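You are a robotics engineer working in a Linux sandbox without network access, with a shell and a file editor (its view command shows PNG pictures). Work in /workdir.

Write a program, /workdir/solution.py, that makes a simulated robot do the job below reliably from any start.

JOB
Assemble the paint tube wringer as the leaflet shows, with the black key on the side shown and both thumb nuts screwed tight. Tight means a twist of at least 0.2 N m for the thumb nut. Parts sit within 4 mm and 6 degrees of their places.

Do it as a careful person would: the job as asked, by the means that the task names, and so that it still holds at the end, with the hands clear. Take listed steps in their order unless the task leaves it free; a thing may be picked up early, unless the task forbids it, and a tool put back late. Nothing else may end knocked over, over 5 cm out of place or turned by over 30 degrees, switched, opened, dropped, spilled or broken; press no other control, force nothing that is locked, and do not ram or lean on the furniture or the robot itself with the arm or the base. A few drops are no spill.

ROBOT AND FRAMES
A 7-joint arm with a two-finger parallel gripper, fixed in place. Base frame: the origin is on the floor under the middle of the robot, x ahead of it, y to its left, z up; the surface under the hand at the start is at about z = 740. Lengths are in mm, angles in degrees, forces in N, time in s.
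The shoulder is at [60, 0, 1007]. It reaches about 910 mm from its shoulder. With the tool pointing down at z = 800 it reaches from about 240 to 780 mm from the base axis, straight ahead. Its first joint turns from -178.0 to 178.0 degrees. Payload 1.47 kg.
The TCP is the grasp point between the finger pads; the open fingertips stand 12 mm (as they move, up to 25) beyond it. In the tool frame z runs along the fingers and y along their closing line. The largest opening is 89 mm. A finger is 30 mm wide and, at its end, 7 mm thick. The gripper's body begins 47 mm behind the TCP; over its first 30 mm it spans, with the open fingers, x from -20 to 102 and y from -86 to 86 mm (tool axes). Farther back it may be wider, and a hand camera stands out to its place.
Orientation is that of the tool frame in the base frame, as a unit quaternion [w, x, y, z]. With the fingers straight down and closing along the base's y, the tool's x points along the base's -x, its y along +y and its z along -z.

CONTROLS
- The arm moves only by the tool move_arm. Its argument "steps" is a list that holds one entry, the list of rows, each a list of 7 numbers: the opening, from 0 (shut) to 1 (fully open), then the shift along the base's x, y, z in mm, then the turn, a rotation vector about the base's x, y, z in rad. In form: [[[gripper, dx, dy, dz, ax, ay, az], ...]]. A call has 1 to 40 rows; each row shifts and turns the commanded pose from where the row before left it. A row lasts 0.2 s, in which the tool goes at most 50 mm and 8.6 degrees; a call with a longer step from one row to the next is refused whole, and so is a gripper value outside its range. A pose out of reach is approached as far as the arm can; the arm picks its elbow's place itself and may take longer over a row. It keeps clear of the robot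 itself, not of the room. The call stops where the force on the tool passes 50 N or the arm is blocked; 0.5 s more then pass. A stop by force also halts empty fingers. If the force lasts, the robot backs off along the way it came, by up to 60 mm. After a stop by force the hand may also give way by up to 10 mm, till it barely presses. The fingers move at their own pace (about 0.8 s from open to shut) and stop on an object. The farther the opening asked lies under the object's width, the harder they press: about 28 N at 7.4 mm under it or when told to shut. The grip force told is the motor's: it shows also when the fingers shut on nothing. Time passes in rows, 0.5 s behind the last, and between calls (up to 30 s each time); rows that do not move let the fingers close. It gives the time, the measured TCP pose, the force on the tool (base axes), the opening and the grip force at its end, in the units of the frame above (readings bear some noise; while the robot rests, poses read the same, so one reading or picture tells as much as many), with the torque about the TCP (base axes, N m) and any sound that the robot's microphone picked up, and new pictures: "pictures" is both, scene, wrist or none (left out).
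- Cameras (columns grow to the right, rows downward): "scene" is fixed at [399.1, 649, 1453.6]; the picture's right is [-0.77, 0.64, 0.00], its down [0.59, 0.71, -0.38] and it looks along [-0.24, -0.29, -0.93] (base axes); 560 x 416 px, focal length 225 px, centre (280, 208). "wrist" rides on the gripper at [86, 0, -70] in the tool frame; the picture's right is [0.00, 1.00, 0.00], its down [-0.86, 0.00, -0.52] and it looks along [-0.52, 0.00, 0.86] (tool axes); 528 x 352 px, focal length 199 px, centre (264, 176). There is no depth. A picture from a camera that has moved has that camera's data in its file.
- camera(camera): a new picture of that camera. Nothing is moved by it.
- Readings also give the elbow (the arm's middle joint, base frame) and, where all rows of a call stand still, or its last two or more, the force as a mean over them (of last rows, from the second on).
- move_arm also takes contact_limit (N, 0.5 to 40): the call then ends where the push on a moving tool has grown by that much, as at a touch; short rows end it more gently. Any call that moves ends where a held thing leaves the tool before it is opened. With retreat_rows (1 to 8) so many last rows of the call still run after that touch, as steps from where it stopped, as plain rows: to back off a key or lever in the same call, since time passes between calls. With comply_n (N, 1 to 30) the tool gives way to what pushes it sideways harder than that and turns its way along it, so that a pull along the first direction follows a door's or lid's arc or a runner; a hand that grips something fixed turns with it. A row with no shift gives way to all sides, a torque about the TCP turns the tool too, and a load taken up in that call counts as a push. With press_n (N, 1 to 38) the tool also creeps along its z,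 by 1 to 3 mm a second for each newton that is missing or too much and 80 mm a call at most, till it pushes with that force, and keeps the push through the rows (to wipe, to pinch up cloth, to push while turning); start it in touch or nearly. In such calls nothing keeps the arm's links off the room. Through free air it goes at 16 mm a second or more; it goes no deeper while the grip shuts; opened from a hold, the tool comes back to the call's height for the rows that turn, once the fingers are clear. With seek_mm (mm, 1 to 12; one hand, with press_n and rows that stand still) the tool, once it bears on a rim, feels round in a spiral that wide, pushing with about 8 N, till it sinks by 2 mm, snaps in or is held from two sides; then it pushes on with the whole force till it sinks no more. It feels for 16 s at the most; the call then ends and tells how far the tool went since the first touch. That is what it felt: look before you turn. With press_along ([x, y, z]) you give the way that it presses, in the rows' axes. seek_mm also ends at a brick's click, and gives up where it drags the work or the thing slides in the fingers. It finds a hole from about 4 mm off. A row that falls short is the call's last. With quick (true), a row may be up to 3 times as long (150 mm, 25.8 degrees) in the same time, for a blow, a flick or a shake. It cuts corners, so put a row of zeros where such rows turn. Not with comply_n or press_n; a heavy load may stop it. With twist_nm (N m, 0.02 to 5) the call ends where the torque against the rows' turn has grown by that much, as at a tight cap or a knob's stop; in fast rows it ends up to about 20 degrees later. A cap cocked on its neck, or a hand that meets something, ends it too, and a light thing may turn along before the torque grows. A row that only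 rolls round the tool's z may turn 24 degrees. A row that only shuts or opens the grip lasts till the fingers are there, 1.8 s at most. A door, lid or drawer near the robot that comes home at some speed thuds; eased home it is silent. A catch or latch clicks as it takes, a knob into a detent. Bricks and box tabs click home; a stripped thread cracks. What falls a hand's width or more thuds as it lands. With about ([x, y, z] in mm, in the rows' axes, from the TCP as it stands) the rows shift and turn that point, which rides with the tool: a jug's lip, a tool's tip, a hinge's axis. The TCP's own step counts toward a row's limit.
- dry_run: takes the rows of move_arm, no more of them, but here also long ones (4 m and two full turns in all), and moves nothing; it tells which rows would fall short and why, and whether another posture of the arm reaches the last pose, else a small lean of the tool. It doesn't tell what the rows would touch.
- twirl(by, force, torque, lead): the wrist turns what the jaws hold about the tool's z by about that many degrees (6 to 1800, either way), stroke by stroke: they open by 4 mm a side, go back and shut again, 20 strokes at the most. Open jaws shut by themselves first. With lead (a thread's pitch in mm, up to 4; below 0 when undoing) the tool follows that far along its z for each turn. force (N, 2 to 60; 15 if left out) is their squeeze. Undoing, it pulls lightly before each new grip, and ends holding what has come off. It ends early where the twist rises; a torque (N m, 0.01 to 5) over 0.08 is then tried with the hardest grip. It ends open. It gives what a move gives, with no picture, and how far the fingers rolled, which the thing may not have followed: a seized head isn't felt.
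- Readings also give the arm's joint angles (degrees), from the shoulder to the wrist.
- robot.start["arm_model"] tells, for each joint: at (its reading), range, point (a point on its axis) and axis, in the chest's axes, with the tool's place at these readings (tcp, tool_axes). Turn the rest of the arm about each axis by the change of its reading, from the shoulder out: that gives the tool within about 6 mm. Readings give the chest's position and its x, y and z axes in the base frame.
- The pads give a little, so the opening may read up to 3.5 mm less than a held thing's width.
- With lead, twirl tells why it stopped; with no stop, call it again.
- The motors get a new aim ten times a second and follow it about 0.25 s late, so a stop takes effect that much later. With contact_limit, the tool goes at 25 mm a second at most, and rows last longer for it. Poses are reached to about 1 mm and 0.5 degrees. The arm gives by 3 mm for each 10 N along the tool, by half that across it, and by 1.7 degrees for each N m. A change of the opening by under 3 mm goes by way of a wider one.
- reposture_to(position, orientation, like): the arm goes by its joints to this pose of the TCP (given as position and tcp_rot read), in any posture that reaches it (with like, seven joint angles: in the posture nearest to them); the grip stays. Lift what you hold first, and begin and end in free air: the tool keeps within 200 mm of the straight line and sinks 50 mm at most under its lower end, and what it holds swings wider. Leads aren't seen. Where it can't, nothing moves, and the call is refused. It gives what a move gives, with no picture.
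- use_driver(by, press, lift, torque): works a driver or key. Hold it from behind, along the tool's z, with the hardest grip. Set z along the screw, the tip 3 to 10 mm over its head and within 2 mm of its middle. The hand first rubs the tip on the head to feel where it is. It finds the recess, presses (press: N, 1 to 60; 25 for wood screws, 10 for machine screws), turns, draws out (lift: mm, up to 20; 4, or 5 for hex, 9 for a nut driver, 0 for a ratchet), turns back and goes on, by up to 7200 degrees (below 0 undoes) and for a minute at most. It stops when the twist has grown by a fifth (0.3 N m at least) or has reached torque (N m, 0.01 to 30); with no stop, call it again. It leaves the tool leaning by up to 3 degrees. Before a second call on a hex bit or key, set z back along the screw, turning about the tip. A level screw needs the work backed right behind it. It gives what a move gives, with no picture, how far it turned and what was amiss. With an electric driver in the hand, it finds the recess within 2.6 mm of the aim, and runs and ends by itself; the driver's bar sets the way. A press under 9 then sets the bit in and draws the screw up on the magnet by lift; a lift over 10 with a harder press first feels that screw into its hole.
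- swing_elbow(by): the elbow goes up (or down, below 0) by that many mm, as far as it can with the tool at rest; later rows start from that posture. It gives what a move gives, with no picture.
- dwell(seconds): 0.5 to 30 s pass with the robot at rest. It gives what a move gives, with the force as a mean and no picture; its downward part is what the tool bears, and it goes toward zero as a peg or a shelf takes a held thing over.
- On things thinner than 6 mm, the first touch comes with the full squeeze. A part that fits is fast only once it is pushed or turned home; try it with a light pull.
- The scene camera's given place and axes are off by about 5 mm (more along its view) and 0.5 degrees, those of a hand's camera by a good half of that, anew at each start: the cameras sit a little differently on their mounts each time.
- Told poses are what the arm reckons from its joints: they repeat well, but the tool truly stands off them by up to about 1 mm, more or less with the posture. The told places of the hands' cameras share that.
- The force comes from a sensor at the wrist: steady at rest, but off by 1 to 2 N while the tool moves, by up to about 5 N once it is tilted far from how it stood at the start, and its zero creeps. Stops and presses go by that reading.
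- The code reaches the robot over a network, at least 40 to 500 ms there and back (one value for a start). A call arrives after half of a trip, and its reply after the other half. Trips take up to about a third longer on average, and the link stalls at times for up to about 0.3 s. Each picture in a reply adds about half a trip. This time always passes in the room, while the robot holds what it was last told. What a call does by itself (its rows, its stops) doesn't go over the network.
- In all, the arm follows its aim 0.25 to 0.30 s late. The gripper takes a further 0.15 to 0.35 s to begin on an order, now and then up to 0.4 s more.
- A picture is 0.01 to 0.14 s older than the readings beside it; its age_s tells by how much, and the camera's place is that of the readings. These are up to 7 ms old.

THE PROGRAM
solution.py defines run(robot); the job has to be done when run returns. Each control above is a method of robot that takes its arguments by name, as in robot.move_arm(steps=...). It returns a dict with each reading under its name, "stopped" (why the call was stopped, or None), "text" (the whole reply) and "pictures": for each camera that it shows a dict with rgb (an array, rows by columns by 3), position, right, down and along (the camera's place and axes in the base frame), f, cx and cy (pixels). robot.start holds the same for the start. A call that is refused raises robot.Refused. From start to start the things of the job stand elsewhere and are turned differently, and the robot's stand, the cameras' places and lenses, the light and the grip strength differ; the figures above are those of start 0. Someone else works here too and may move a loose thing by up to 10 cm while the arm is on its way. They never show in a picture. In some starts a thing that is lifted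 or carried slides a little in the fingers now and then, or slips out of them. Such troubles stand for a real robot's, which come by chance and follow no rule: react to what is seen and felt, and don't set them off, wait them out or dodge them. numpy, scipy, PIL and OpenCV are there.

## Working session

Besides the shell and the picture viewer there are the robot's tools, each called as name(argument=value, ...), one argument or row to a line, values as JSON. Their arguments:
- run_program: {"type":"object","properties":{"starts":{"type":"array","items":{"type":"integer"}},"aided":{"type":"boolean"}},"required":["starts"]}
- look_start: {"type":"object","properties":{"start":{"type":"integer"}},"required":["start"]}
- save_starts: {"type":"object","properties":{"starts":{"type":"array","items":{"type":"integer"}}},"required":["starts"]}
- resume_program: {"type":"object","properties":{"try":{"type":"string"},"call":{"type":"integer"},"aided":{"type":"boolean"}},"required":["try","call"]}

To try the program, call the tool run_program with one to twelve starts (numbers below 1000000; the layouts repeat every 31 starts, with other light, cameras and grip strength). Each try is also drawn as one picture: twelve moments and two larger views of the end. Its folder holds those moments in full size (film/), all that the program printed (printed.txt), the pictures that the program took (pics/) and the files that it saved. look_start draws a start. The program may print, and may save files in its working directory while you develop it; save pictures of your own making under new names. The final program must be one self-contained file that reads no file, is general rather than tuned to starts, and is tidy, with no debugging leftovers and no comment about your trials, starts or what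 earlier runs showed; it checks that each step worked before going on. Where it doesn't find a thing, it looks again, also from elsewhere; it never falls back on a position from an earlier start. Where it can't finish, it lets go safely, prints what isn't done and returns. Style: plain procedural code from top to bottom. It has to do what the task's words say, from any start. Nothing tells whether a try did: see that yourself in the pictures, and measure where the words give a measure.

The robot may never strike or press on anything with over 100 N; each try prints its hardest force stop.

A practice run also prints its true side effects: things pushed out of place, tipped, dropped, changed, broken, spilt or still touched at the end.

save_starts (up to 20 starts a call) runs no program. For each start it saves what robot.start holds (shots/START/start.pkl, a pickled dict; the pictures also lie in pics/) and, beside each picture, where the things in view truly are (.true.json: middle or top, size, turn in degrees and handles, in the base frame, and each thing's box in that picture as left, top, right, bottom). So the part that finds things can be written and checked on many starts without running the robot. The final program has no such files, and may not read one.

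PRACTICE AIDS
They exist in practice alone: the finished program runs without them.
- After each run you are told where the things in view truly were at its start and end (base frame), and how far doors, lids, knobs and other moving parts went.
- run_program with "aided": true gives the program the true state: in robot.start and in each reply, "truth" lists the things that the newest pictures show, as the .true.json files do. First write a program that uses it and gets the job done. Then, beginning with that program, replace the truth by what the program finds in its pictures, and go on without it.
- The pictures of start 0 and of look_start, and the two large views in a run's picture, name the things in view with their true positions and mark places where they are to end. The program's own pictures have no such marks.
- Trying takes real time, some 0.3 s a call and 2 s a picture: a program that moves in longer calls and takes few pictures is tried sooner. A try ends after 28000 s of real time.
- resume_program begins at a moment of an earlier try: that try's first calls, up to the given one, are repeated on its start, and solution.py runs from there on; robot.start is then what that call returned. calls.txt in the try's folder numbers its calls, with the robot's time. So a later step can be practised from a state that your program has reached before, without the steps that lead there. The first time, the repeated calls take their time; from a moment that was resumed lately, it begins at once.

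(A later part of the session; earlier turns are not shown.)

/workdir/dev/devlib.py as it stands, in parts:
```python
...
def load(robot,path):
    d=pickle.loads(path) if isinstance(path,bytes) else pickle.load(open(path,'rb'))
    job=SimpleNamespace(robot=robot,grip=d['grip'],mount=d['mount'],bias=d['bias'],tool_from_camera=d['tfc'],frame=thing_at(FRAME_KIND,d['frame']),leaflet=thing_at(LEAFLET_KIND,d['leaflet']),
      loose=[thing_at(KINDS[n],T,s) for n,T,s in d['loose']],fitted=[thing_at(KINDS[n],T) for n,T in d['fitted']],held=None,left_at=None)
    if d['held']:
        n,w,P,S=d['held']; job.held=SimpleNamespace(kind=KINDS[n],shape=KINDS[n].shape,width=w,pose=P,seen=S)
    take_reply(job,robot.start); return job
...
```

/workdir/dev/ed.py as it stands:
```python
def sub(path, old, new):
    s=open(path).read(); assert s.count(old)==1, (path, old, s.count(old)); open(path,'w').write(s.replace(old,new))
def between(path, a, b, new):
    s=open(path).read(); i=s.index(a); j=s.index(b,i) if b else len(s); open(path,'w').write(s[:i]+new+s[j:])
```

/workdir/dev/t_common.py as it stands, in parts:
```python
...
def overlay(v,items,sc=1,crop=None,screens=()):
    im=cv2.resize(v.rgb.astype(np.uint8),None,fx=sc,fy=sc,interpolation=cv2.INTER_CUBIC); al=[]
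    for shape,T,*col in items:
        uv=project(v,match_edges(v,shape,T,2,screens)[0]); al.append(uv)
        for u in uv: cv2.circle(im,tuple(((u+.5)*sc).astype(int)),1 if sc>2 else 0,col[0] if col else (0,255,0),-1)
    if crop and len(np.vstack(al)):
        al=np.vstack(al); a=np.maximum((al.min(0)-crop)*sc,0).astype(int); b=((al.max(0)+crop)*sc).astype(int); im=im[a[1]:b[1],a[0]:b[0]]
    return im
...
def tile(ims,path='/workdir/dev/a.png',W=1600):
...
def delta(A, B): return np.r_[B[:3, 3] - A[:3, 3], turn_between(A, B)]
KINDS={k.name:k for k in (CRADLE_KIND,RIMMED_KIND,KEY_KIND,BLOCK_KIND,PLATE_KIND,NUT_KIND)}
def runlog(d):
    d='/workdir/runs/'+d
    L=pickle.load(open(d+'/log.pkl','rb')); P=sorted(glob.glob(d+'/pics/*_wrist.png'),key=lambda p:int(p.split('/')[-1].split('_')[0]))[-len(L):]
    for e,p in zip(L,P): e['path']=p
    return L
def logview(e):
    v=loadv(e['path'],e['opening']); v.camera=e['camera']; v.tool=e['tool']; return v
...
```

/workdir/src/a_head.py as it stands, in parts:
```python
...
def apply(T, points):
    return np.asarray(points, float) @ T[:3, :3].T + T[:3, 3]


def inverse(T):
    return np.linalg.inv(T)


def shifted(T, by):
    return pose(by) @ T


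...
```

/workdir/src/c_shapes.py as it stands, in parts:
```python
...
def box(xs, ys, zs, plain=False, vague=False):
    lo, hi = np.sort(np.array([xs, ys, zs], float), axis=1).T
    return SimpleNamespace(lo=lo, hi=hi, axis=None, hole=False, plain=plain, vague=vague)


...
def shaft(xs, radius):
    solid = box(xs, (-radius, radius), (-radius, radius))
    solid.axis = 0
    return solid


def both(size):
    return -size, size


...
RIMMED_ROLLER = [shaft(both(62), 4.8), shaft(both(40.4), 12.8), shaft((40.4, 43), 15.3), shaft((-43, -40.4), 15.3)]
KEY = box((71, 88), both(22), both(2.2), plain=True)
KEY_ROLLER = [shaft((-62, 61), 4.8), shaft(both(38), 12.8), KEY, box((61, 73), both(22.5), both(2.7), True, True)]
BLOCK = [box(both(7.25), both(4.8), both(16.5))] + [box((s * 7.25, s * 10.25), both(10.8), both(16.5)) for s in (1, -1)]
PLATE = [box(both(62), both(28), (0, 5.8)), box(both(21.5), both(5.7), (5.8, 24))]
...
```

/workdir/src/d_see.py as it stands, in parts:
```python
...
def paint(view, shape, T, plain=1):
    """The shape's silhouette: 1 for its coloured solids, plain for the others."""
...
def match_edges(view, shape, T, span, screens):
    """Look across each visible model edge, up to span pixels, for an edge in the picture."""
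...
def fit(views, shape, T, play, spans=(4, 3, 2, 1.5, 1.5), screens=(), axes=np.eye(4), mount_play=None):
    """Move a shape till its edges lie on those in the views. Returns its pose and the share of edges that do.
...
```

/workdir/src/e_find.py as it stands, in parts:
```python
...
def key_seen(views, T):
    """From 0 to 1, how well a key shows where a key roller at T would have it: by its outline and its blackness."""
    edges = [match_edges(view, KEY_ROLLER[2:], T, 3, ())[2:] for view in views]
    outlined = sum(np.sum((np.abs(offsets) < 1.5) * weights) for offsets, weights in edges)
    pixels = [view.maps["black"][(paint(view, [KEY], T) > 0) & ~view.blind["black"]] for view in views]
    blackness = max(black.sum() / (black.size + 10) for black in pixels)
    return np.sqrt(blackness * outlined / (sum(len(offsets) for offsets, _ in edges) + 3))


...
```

```bash
cd /workdir && cat > dev/t32.py <<'E'
exec(open('/workdir/dev/t_common.py').read())
R=[]
for d in sorted(glob.glob('/workdir/runs/02[026]_start*/log.pkl')):
    n=d.split('/')[-2]; L=runlog(n); ref=None
    for i,e in enumerate(L):
        h=e['held']
        if h is None or not e['truth'] or h[2] is None: ref=None; continue
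        kind=KINDS[h[0]]
        def loc(e):
            c=[t for t in e['truth'] if t['name']==kind.name]
            if not c: return None
            t=min(c,key=lambda t:np.linalg.norm(np.array(t['centre'])-e['tool'][:3,3]))
            return apply(inverse(e['tool']),t['centre'])
        if ref is None:
            if L[i-1]['tag']!='pick' or L[i-1]['held'] is not None: continue
            ref=(L[i-1],loc(L[i-1]),h[2]); k=0
        k+=1
        if k>3 or ref[1] is None or loc(e) is None: continue
        R.append(dict(run=n,kind=h[0],e=e,ref=ref[0],true=loc(e)-ref[1],seen=ref[2],k=k))
pickle.dump(R,open('dev/inhand.pkl','wb')); print(len(R))
E
python3 dev/t32.py; cat > dev/t33.py <<'E'
exec(open('/workdir/dev/t_common.py').read())
R=pickle.load(open('dev/inhand.pkl','rb'))
for r in R:
    v=logview(r['e']); kind=KINDS[r['kind']]; out=[]
    for x,z in ((0,0),(-4,2),(4,2),(0,4)):
        T,s=fit([v],kind.shape,v.tool@shifted(r['seen'],(x,0,z)),(4,.5,4,.5,6,.5),(6,4,3,2,1.5,1.5),axes=v.tool)
        out.append(np.r_[delta(r['seen'],inverse(v.tool)@T)[[0,2,4]],s])
    r['out']=np.array(out)
pickle.dump(R,open('dev/inhand2.pkl','wb'))
for name in KINDS:
    S=[r for r in R if r['kind']==name and np.linalg.norm(r['true'][[0,2]])<1.5]
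    if not S: continue
    for lab,f in (('one',lambda o:o[0]),('best',lambda o:o[np.argmax(o[:,3]+[.03,0,0,0])])):
        o=np.array([f(r['out']) for r in S]); a=o[:,0]*.71+o[:,1]*.7; b=-o[:,0]*.7+o[:,1]*.71
        print(name,lab,len(S),'across',np.percentile(abs(a),[50,90,98,100]).round(1),'ray',np.percentile(abs(b),[50,90,98,100]).round(1),'share',np.percentile(o[:,3],[2,50]).round(2))
for r in R:
    if np.linalg.norm(r['true'][[0,2]])>=1.9 and r['k']<3: print(r['run'],r['kind'][:6],r['true'][[0,2]].round(1),*[str(o.round(2)[[0,1,3]]) for o in r['out']])
E
OMP_NUM_THREADS=1 timeout 560 python3 dev/t33.py
```

```text
493
rimmed roller one 76 across [0.  0.1 0.4 0.5] ray [0.1 0.4 0.6 1. ] share [0.71 0.84]
rimmed roller best 76 across [0.  0.1 0.4 0.5] ray [0.1 0.4 0.6 1. ] share [0.71 0.84]
key roller one 78 across [0.1 1.  1.8 2. ] ray [0.3 2.7 4.3 4.9] share [0.52 0.67]
key roller best 78 across [0.1 1.1 1.8 2. ] ray [0.4 2.6 4.5 6.2] share [0.56 0.68]
bearing block one 156 across [0.1 0.2 0.5 0.8] ray [0.8 1.9 2.3 5.8] share [0.63 0.79]
bearing block best 156 across [0.1 0.3 0.5 0.7] ray [1.  3.2 4.5 6. ] share [0.64 0.81]
bridge plate one 52 across [0.1 0.2 0.2 0.8] ray [0.2 0.5 0.7 0.7] share [0.71 0.79]
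bridge plate best 52 across [0.1 0.2 0.2 0.8] ray [0.2 0.5 0.7 0.7] share [0.71 0.79]
thumb nut one 104 across [0.1 0.2 0.6 1.6] ray [0.4 1.2 1.7 2.1] share [0.67 0.96]
thumb nut best 104 across [0.1 0.2 0.6 0.7] ray [0.4 1.3 2.1 5.1] share [0.7  0.96]
020_start10 rimmed [-1.1  1.9] [-1.33  1.98  0.74] [-1.5   2.14  0.72] [2.13 0.24 0.54] [-1.43  2.1   0.73]
020_start3 rimmed [1.  2.7] [0.14 2.1  0.78] [0.64 0.6  0.73] [0.18 2.07 0.78] [0.05 2.21 0.79]
020_start7 rimmed [0.1 3.2] [0.14 2.78 0.78] [0.17 1.54 0.65] [3.61 1.03 0.56] [0.1  2.83 0.78]
020_start7 rimmed [0.6 3.5] [-0.35  3.3   0.79] [0.51 1.3  0.63] [2.23 2.35 0.58] [-0.41  3.37  0.79]
022_start18 key ro [-0.   2.6] [0.   2.14 0.7 ] [-2.58  2.75  0.47] [0.   2.25 0.71] [-0.    2.18  0.7 ]
022_start25 bearin [0.5 2.2] [0.41 1.15 0.85] [-0.65  2.33  0.81] [0.77 0.79 0.86] [-0.35  2.04  0.81]
022_start25 bridge [-0.4  3.5] [0.02 3.28 0.73] [-0.01  3.31  0.73] [1.48 2.96 0.62] [0.   3.32 0.73]
026_start12 key ro [-0.3  2.6] [ 0.76 -0.7   0.79] [ 0.64 -0.53  0.81] [ 3.   -1.02  0.7 ] [-0.04  2.23  0.72]
026_start13 bearin [ 3.4 -0.4] [-1.04  1.64  0.99] [-1.71 -0.34  0.89] [1.22 1.21 0.67] [-1.73  2.38  0.99]
026_start13 bearin [2.3 1. ] [ 0.4  -0.54  0.9 ] [-1.43  1.41  0.87] [5.05 2.88 0.48] [0.31 4.32 0.9 ]
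026_start29 rimmed [-2.3  1.3] [-1.85  1.03  0.69] [-1.9   1.09  0.68] [ 5.72 -0.55  0.5 ] [-3.25  4.65  0.63]
026_start29 rimmed [-1.9  0.8] [-1.75  2.2   0.63] [-2.26  2.64  0.67] [3.72 1.03 0.42] [0.56 1.66 0.54]
026_start29 key ro [-4.9  2.8] [-1.34  0.07  0.57] [-5.    3.87  0.65] [4.49 0.77 0.45] [-0.    1.16  0.53]
026_start30 bridge [-1.9  4.5] [-5.26  5.05  0.82] [-5.31  5.15  0.82] [-5.26  5.07  0.82] [-5.3   5.18  0.82]
026_start4 key ro [2.7 2.6] [ 3.13 -0.38  0.53] [-4.39  3.43  0.48] [1.41 3.53 0.57] [1.03 4.11 0.63]
```

```bash
cd /workdir && cat > dev/t34.py <<'E'
exec(open('/workdir/dev/t_common.py').read())
R=pickle.load(open('dev/inhand2.pkl','rb'))
for r in R:
    v=logview(r['e']); kind=KINDS[r['kind']]
    T,s=fit([v],kind.shape,v.tool@r['seen'],(.01,.01,.01,.01,.01,.01),(1.5,),axes=v.tool); r['s0']=s
    v=logview(r['ref']); r['sref']=fit([v],kind.shape,v.tool@r['seen'],(.01,.01,.01,.01,.01,.01),(1.5,),axes=v.tool)[1]
pickle.dump(R,open('dev/inhand2.pkl','wb'))
for name in KINDS:
    S=[r for r in R if r['kind']==name and np.linalg.norm(r['true'][[0,2]])<1.5]
    if S: print(name,np.percentile([r['out'][:,3].max()-r['s0'] for r in S],[50,75,90,95,98,100]).round(2))
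for r in R:
    if np.linalg.norm(r['true'][[0,2]])>=1.9 and r['k']<3: print(r['run'],r['kind'][:6],r['true'][[0,2]].round(1),round(r['out'][:,3].max()-r['s0'],2))
ims=[]
for r in R:
    o=r['out'][0]
    if r['kind']=='key roller' and (np.hypot(o[0],o[1])>3 or np.linalg.norm(r['true'][[0,2]])>3) and r['k']<3:
        print(r['run'],r['k'],r['true'].round(1),o.round(1),round(r['s0'],2),round(r['sref'],2))
        if len(ims)<12:
            for e in (r['ref'],r['e']):
                v=logview(e); ims.append(overlay(v,[(KEY_ROLLER,v.tool@r['seen'])],2)[160:704,400:660])
tile(ims)
E
OMP_NUM_THREADS=1 timeout 560 python3 dev/t34.py
```

```text
rimmed roller [0.01 0.03 0.05 0.06 0.07 0.09]
key roller [0.05 0.09 0.14 0.19 0.23 0.26]
bearing block [0.03 0.07 0.14 0.17 0.24 0.83]
bridge plate [0.01 0.02 0.04 0.05 0.06 0.09]
thumb nut [0.01 0.03 0.1  0.2  0.25 0.76]
020_start10 rimmed [-1.1  1.9] 0.24
020_start3 rimmed [1.  2.7] 0.41
020_start7 rimmed [0.1 3.2] 0.41
020_start7 rimmed [0.6 3.5] 0.45
022_start18 key ro [-0.   2.6] 0.03
022_start25 bearin [0.5 2.2] 0.18
022_start25 bridge [-0.4  3.5] 0.55
026_start12 key ro [-0.3  2.6] 0.26
026_start13 bearin [ 3.4 -0.4] 0.2
026_start13 bearin [2.3 1. ] -0.01
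026_start29 rimmed [-2.3  1.3] 0.3
026_start29 rimmed [-1.9  0.8] 0.36
026_start29 key ro [-4.9  2.8] 0.33
026_start30 bridge [-1.9  4.5] 0.66
026_start4 key ro [2.7 2.6] 0.43
020_start13 1 [-0.  -0.3  0.1] [-3.1  2.1 -0.5  0.7] 0.67 0.69
020_start13 2 [ 0.1  0.9 -0.6] [-3.7  3.2 -1.9  0.7] 0.71 0.69
022_start9 1 [-0.3  0.1 -0.4] [ 1.1 -3.2  2.   0.8] 0.61 0.65
026_start1 2 [ 0.5 -0.4 -0.5] [ 1.4 -3.9  2.2  0.7] 0.63 0.58
026_start13 1 [-0.6  0.8 -0.4] [-3.5  3.4 -1.2  0.6] 0.68 0.7
026_start29 2 [-4.9 -0.7  2.8] [-1.3  0.1  1.3  0.6] 0.32 0.53
026_start4 2 [2.7 0.5 2.6] [ 3.1 -0.4  2.4  0.5] 0.19 0.58
026_start5 1 [-0.1 -0.3  0.5] [ 1.1 -3.9  2.3  0.8] 0.58 0.64
```

View /workdir/dev/a.png

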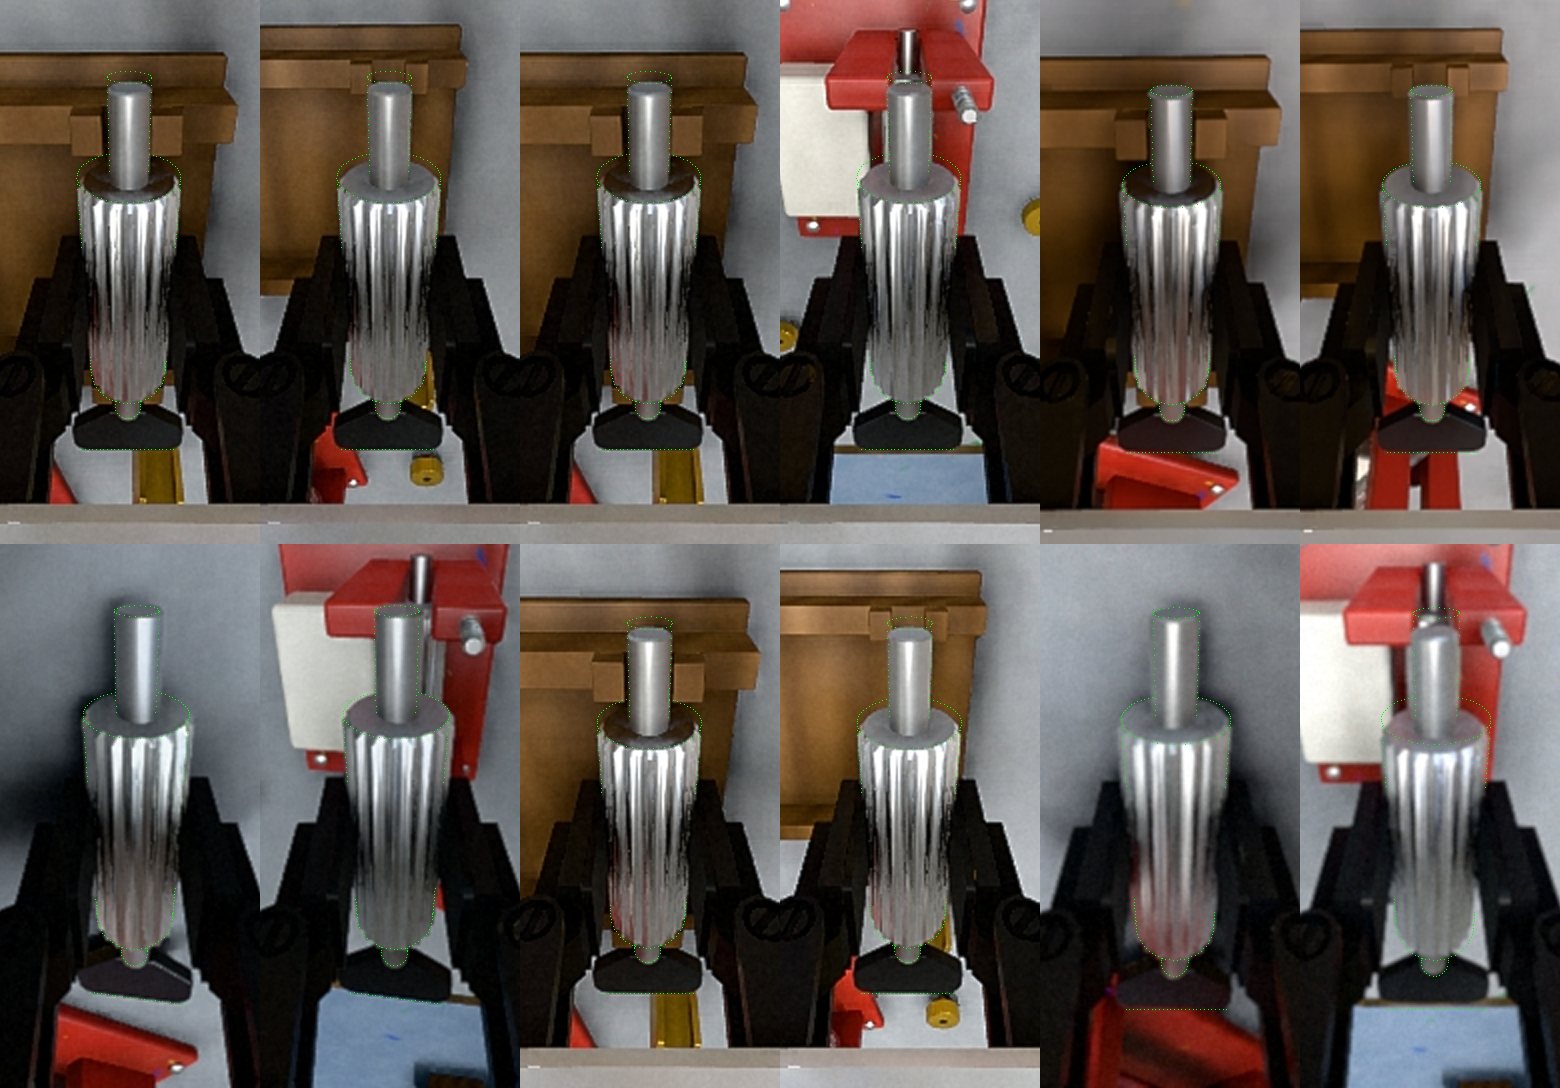

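```bash
cd /workdir && cat > dev/t35.py <<'E'
exec(open('/workdir/dev/t_common.py').read())
R=[r for r in pickle.load(open('dev/inhand2.pkl','rb')) if r['kind']=='key roller' and r['k']==1 and r['run'][:3]=='022']
ims=[]
a=[r for r in R if r['seen'][0,0]>0][:2]+[r for r in R if r['seen'][0,0]<0][:2]
print(len(R),len(a))
for r in a:
    v=logview(r['e'])
    T,s=max([fit([v],KEY_ROLLER,v.tool@shifted(r['seen'],(x,0,z)),(4,.5,4,.5,6,.5),(4,3,2,1.5,1.5),axes=v.tool) for x in(-3,0,3) for z in (-3,0,3)],key=lambda e:e[1])
    print(r['run'],s)
    ims.append(overlay(v,[(KEY_ROLLER,T)],4,8))
tile(ims)
E
OMP_NUM_THREADS=1 timeout 560 python3 dev/t35.py
```

```text
12 4
022_start18 0.75390625
022_start20 0.6589147286821705
022_start16 0.74235807860262
022_start17 0.7713004484304933
```

View /workdir/dev/a.png

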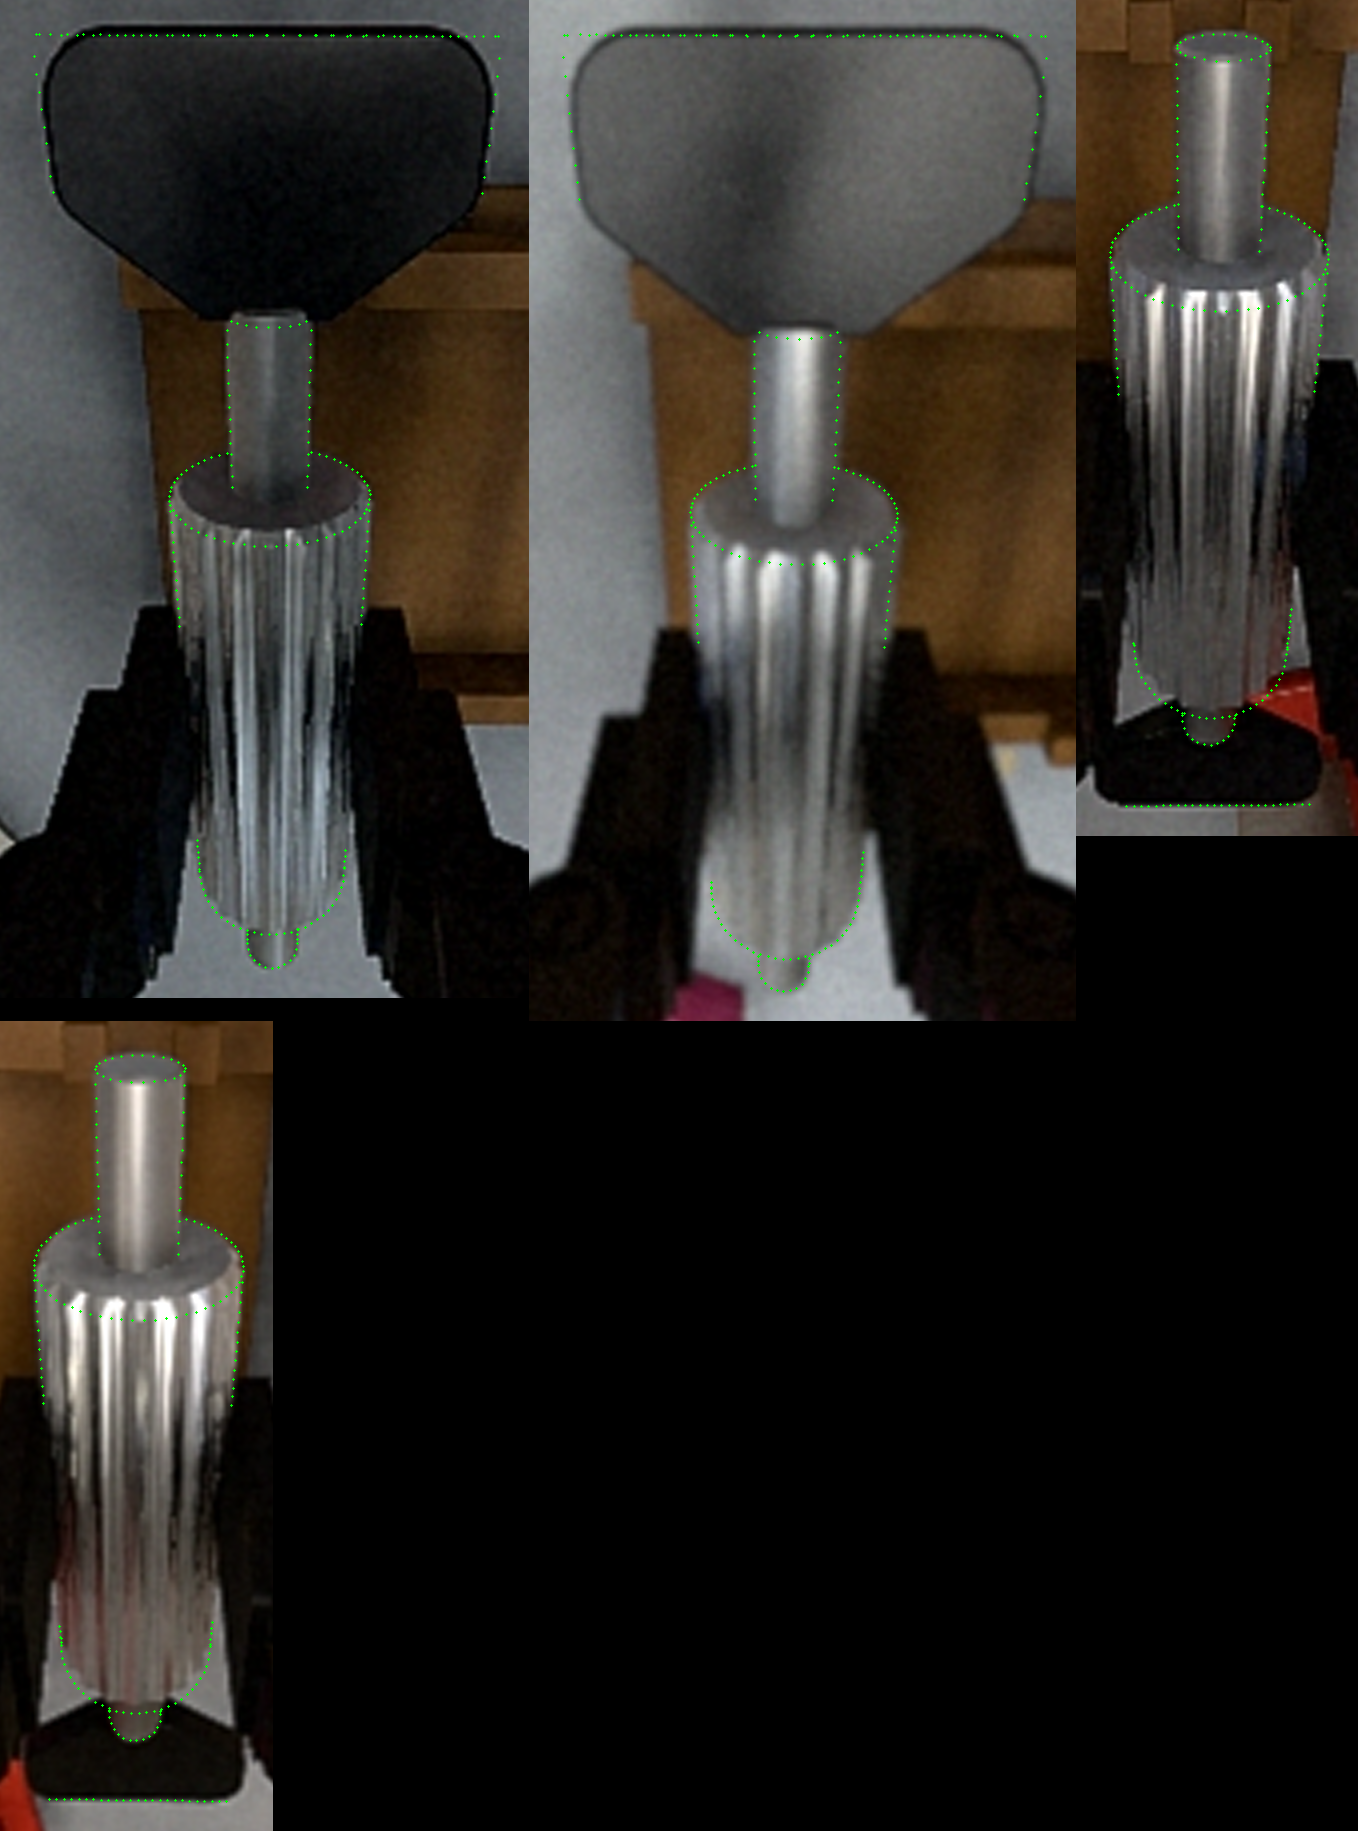

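```bash
cd /workdir && cat > dev/t36.py <<'E'
exec(open('/workdir/dev/t_common.py').read())
R=[r for r in pickle.load(open('dev/inhand2.pkl','rb')) if r['kind']=='key roller' and np.linalg.norm(r['true'])<1.5]
R=R[::3]
def model(p):
    return [shaft((-p['a0'],p['a1']),p['ar']),shaft(both(p['b']),p['br']),shaft(both(p['f']),p['fr']),box((p['k0'],p['k1']),both(p['kw']),both(p['kt']),plain=True),box((p['a1'],p['k0']+2),both(p['kw']+.5),both(p['kt']+.5),True,True)]
p=dict(a0=62,a1=61.5,ar=4.8,b=37.2,br=12.8,f=38.5,fr=11.3,k0=71,k1=88,kw=22,kt=2.2)
V=[logview(r['e']) for r in R]
def refit(S,Ps,spans=(2,1.5)):
    return [fit([v],S,T,(2,.5,2,1,2,.5),spans,axes=v.tool) for v,T in zip(V,Ps)]
S=model(p)
Ps=[max([fit([v],S,v.tool@shifted(r['e']['held'][1],(x,0,0)),(2,.5,2,1,2,.5),(4,3,2,1.5,1.5),axes=v.tool) for x in(-2,0,2)],key=lambda e:e[1])[0] for v,r in zip(V,R)]
def score(p):
    S=model(p); F=refit(S,Ps); s=0
    for v,(T,_) in zip(V,F):
        _,_,o,w=match_edges(v,S,T,1.5,()); s+=np.mean(w*np.exp(-(o/.6)**2))
    return s/len(V),[T for T,_ in F],np.mean([x for _,x in F])
best,Ps,sh=score(p); print(len(V),best,sh)
t=time.time()
for step in (.6,.3,.3):
    for k in p:
        if k in('a0','k0'): continue
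        for sg in (1,-1):
            moved=False
            while time.time()-t<500:
                q={**p,k:round(p[k]+sg*step*(.4 if k in('ar','br') else 1),2)}; s,P2,sh2=score(q)
                if s<=best+.0005: break
                p,best,Ps,sh,moved=q,s,P2,sh2,True
            if moved: break
    print(p,round(best,3),round(sh,3),flush=True)
E
OMP_NUM_THREADS=1 timeout 570 python3 dev/t36.py
```

```text
25 0.5185941698162252 0.788221896109291
{'a0': 62, 'a1': 61.5, 'ar': 5.04, 'b': 36.6, 'br': 13.04, 'f': 38.5, 'fr': 11.3, 'k0': 71, 'k1': 88, 'kw': 22, 'kt': 2.8} 0.544 0.785
{'a0': 62, 'a1': 61.8, 'ar': 5.04, 'b': 36.9, 'br': 13.04, 'f': 38.8, 'fr': 11.6, 'k0': 71, 'k1': 88.6, 'kw': 22, 'kt': 2.5} 0.565 0.801
{'a0': 62, 'a1': 62.1, 'ar': 5.04, 'b': 37.2, 'br': 13.04, 'f': 38.8, 'fr': 11.6, 'k0': 71, 'k1': 88.6, 'kw': 22, 'kt': 2.8} 0.569 0.804
```

```bash
cd /workdir && python3 - <<'E'
exec(open('dev/ed.py').read())
sub('src/c_shapes.py','''KEY = box((71, 88), both(22), both(2.2), plain=True)
KEY_ROLLER = [shaft((-62, 61), 4.8), shaft(both(38), 12.8), KEY, box((61, 73), both(22.5), both(2.7), True, True)]
''','''KEY = [box((71, 88.3), both(22), both(2.6), plain=True), box((62, 73), both(22.5), both(3.1), plain=True, vague=True)]
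KEY_ROLLER = [shaft(both(62), 5), shaft(both(37.2), 13), shaft(both(38.8), 11.6)] + KEY
''')
sub('src/e_find.py','match_edges(view, KEY_ROLLER[2:], T','match_edges(view, KEY, T')
sub('src/e_find.py','paint(view, [KEY], T)','paint(view, KEY[:1], T)')
E
cat > dev/t37.py <<'E'
exec(open('/workdir/dev/t_common.py').read())
R=[r for r in pickle.load(open('dev/inhand2.pkl','rb')) if r['kind'] in sys.argv[1].split(',')]
def multi(v,S,seen):
    F=[fit([v],S,v.tool@shifted(seen,(x,0,z)),(3,.5,3,.5,5,.5),(4,3,2,1.5,1.5),axes=v.tool) for x,z in ((0,0),(-3,0),(3,0),(0,3),(-4,4),(4,4))]
    T,s=max(F,key=lambda e:e[1]); return inverse(v.tool)@T,s
refs={}; out=[]
for r in R:
    S=KINDS[r['kind']].shape; k=r['ref']['path']
    if k not in refs: refs[k]=multi(logview(r['ref']),S,r['e']['held'][1])[0],r['e']['held'][1]
    v=logview(r['e']); T,s=multi(v,S,refs[k][0]); d=delta(refs[k][0],T)
    s0=fit([v],S,v.tool@refs[k][0],(.01,)*6,(1.5,),axes=v.tool)[1]
    if np.linalg.norm(r['true'][[0,2]])<1.5: out.append((d[0]*.71+d[2]*.7,-d[0]*.7+d[2]*.71,d[4],s,s-s0))
    if np.linalg.norm(r['true'][[0,2]])>=1.9 or np.hypot(d[0],d[2])>2: print(r['run'],r['k'],'true',r['true'][[0,2]].round(1),d[[0,2,4]].round(1),round(s,2),round(s0,2))
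print(np.percentile(np.abs(out),[50,90,98,100],axis=0).round(2).T)
E
OMP_NUM_THREADS=1 timeout 570 python3 dev/t37.py "key roller"
```

```text
020_start3 3 true [-0.4  2.8] [ 0.2  2.5 -0.5] 0.76 0.48
022_start18 2 true [-0.   2.6] [ 0.7  1.5 -1.5] 0.84 0.61
026_start12 1 true [-0.3  2.6] [0.4 1.8 0.2] 0.86 0.49
026_start29 2 true [-4.9  2.8] [-4.1  2.9  0.3] 0.69 0.37
026_start29 3 true [-4.   2.8] [-3.8  2.9  0.7] 0.74 0.4
026_start4 2 true [2.7 2.6] [ 1.9  2.8 -0.4] 0.65 0.25
[[0.04 0.12 0.34 0.49]
 [0.26 0.95 1.18 1.94]
 [0.14 0.49 0.65 0.93]
 [0.8  0.88 0.9  0.9 ]
 [0.01 0.07 0.09 0.27]]
```

```bash
cd /workdir && (OMP_NUM_THREADS=1 timeout 570 python3 dev/t37.py "rimmed roller,bridge plate,thumb nut" > dev/o1.txt &) ; OMP_NUM_THREADS=1 timeout 570 python3 dev/t37.py "bearing block" > dev/o2.txt; sleep 45; cat dev/o1.txt; tail -32 dev/o2.txt
```

```text
020_start10 2 true [-1.1  1.9] [-1.2  1.8 -0.2] 0.74 0.5
020_start3 2 true [1.  2.7] [0.1 2.2 0.2] 0.78 0.38
020_start7 1 true [0.1 3.2] [0.2 2.7 0.5] 0.8 0.36
020_start7 2 true [0.6 3.5] [-0.2  3.2  0.2] 0.79 0.34
022_start20 2 true [-0.4  0. ] [-2.   1.8 -1.7] 0.93 0.81
022_start22 1 true [0.6 0.4] [-2.1  1.9 -1.6] 1.0 0.97
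022_start24 1 true [0.2 0.3] [-1.9  1.8 -1.8] 0.96 0.94
022_start25 2 true [-0.4  3.5] [ 0.   3.3 -0.1] 0.73 0.18
022_start25 2 true [-0.   0.6] [-1.3  1.5  0.2] 0.99 0.98
022_start9 2 true [-0.1 -0.6] [-2.3  2.1 -1.9] 0.94 0.92
026_start12 3 true [ 0.  -2.8] [-0.4 -1.9  0.1] 0.95 0.27
026_start12 3 true [ 0.7 -3.7] [ 0.1 -2.9 -0.2] 0.95 0.19
026_start12 2 true [-1.  -0.9] [ 2.2 -1.9  1.6] 0.9 0.81
026_start12 3 true [-2.5 -3.6] [-3.  -2.3 -0.3] 0.94 0.33
026_start27 1 true [ 0.8 -0.2] [-1.7  1.4 -0.5] 0.94 0.85
026_start29 1 true [-2.3  1.3] [-1.  -0.7  0.1] 0.69 0.41
026_start29 2 true [-1.9  0.8] [-1.6  1.1  1. ] 0.68 0.32
026_start30 2 true [-1.9  4.5] [ -5.1   4.7 -12.4] 0.81 0.16
026_start5 2 true [ 0.3 -0.3] [-1.6  2.  -2.5] 0.44 0.37
026_start5 1 true [-0.3  0.3] [-1.9  1.9 -0.4] 0.7 0.71
[[0.05 0.19 0.48 0.62]
 [0.33 1.36 2.61 3.08]
 [0.16 0.94 1.73 2.52]
 [0.88 1.   1.   1.  ]
 [0.01 0.06 0.2  0.75]]
022_start19 2 true [ 0.3 -0.3] [-1.8  2.   2. ] 0.84 0.75
022_start20 2 true [-0.1  0.1] [-1.7  2.   1.1] 0.74 0.68
022_start22 2 true [-0.5 -0.2] [ 1.8 -1.8  0.4] 1.0 0.89
022_start22 1 true [-0.4 -0.3] [-3.7  4.4  1.7] 0.73 0.66
022_start22 2 true [ 0.1 -0.7] [-3.   3.   3.1] 0.67 0.61
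022_start22 1 true [ 0.6 -0.1] [-2.5  3.8  3.4] 0.75 0.61
022_start22 2 true [ 0.4 -0. ] [ 2.1 -1.4  1.6] 0.77 0.62
022_start22 3 true [-0.3 -0.3] [ 4.1  4.6 -0.8] 0.69 0.67
022_start24 3 true [-0.3  0.5] [-3.3  4.4  3.1] 0.76 0.72
022_start24 2 true [-0.7  0.8] [-1.5  1.7  1.4] 0.83 0.72
022_start25 2 true [0.5 2.2] [ 1.5 -0.  -0.3] 0.86 0.67
022_start26 1 true [-0.9  0.5] [-1.7  1.1  2.4] 0.78 0.78
022_start9 1 true [-0.3  1. ] [-1.6  1.8  0.1] 0.89 0.83
022_start9 1 true [ 0.1 -0. ] [-3.4  4.5  0.9] 0.82 0.8
026_start12 1 true [-0.3 -0.3] [-3.7  4.3  1.6] 0.79 0.78
026_start12 2 true [0.2 0.6] [-4.1  4.3  3.1] 0.83 0.75
026_start13 2 true [ 3.4 -0.4] [-1.4  2.   1.8] 0.99 0.82
026_start13 1 true [-0.1  0.3] [-3.6  4.2  2.8] 0.8 0.76
026_start13 3 true [-0.   0.6] [-1.4  1.8  1.7] 0.83 0.84
026_start13 1 true [ 0.4 -0.6] [-4.1  4.6 -0.7] 0.91 0.81
026_start13 2 true [2.3 1. ] [ 0.7 -0.8  0.4] 0.91 0.9
026_start27 2 true [-0.3  0.7] [-2.   1.6  2.8] 0.74 0.64
026_start27 2 true [-0.1 -0. ] [-2.6  2.8  2.1] 0.75 0.66
026_start28 1 true [-0.3  0.5] [-1.4  1.7  1.2] 0.79 0.76
026_start30 2 true [ 0.1 -0.1] [-3.1  2.9  0.4] 1.0 0.77
026_start5 2 true [-0.5  0.2] [-2.8  3.1  2.3] 0.83 0.69
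026_start5 3 true [-0.4  0.1] [ 3.7  4.9 -1.2] 0.77 0.69
[[0.13 0.46 0.76 6.1 ]
 [1.08 4.27 5.74 6.44]
 [0.73 2.37 3.15 4.15]
 [0.82 0.91 1.   1.  ]
 [0.04 0.12 0.23 0.83]]
```

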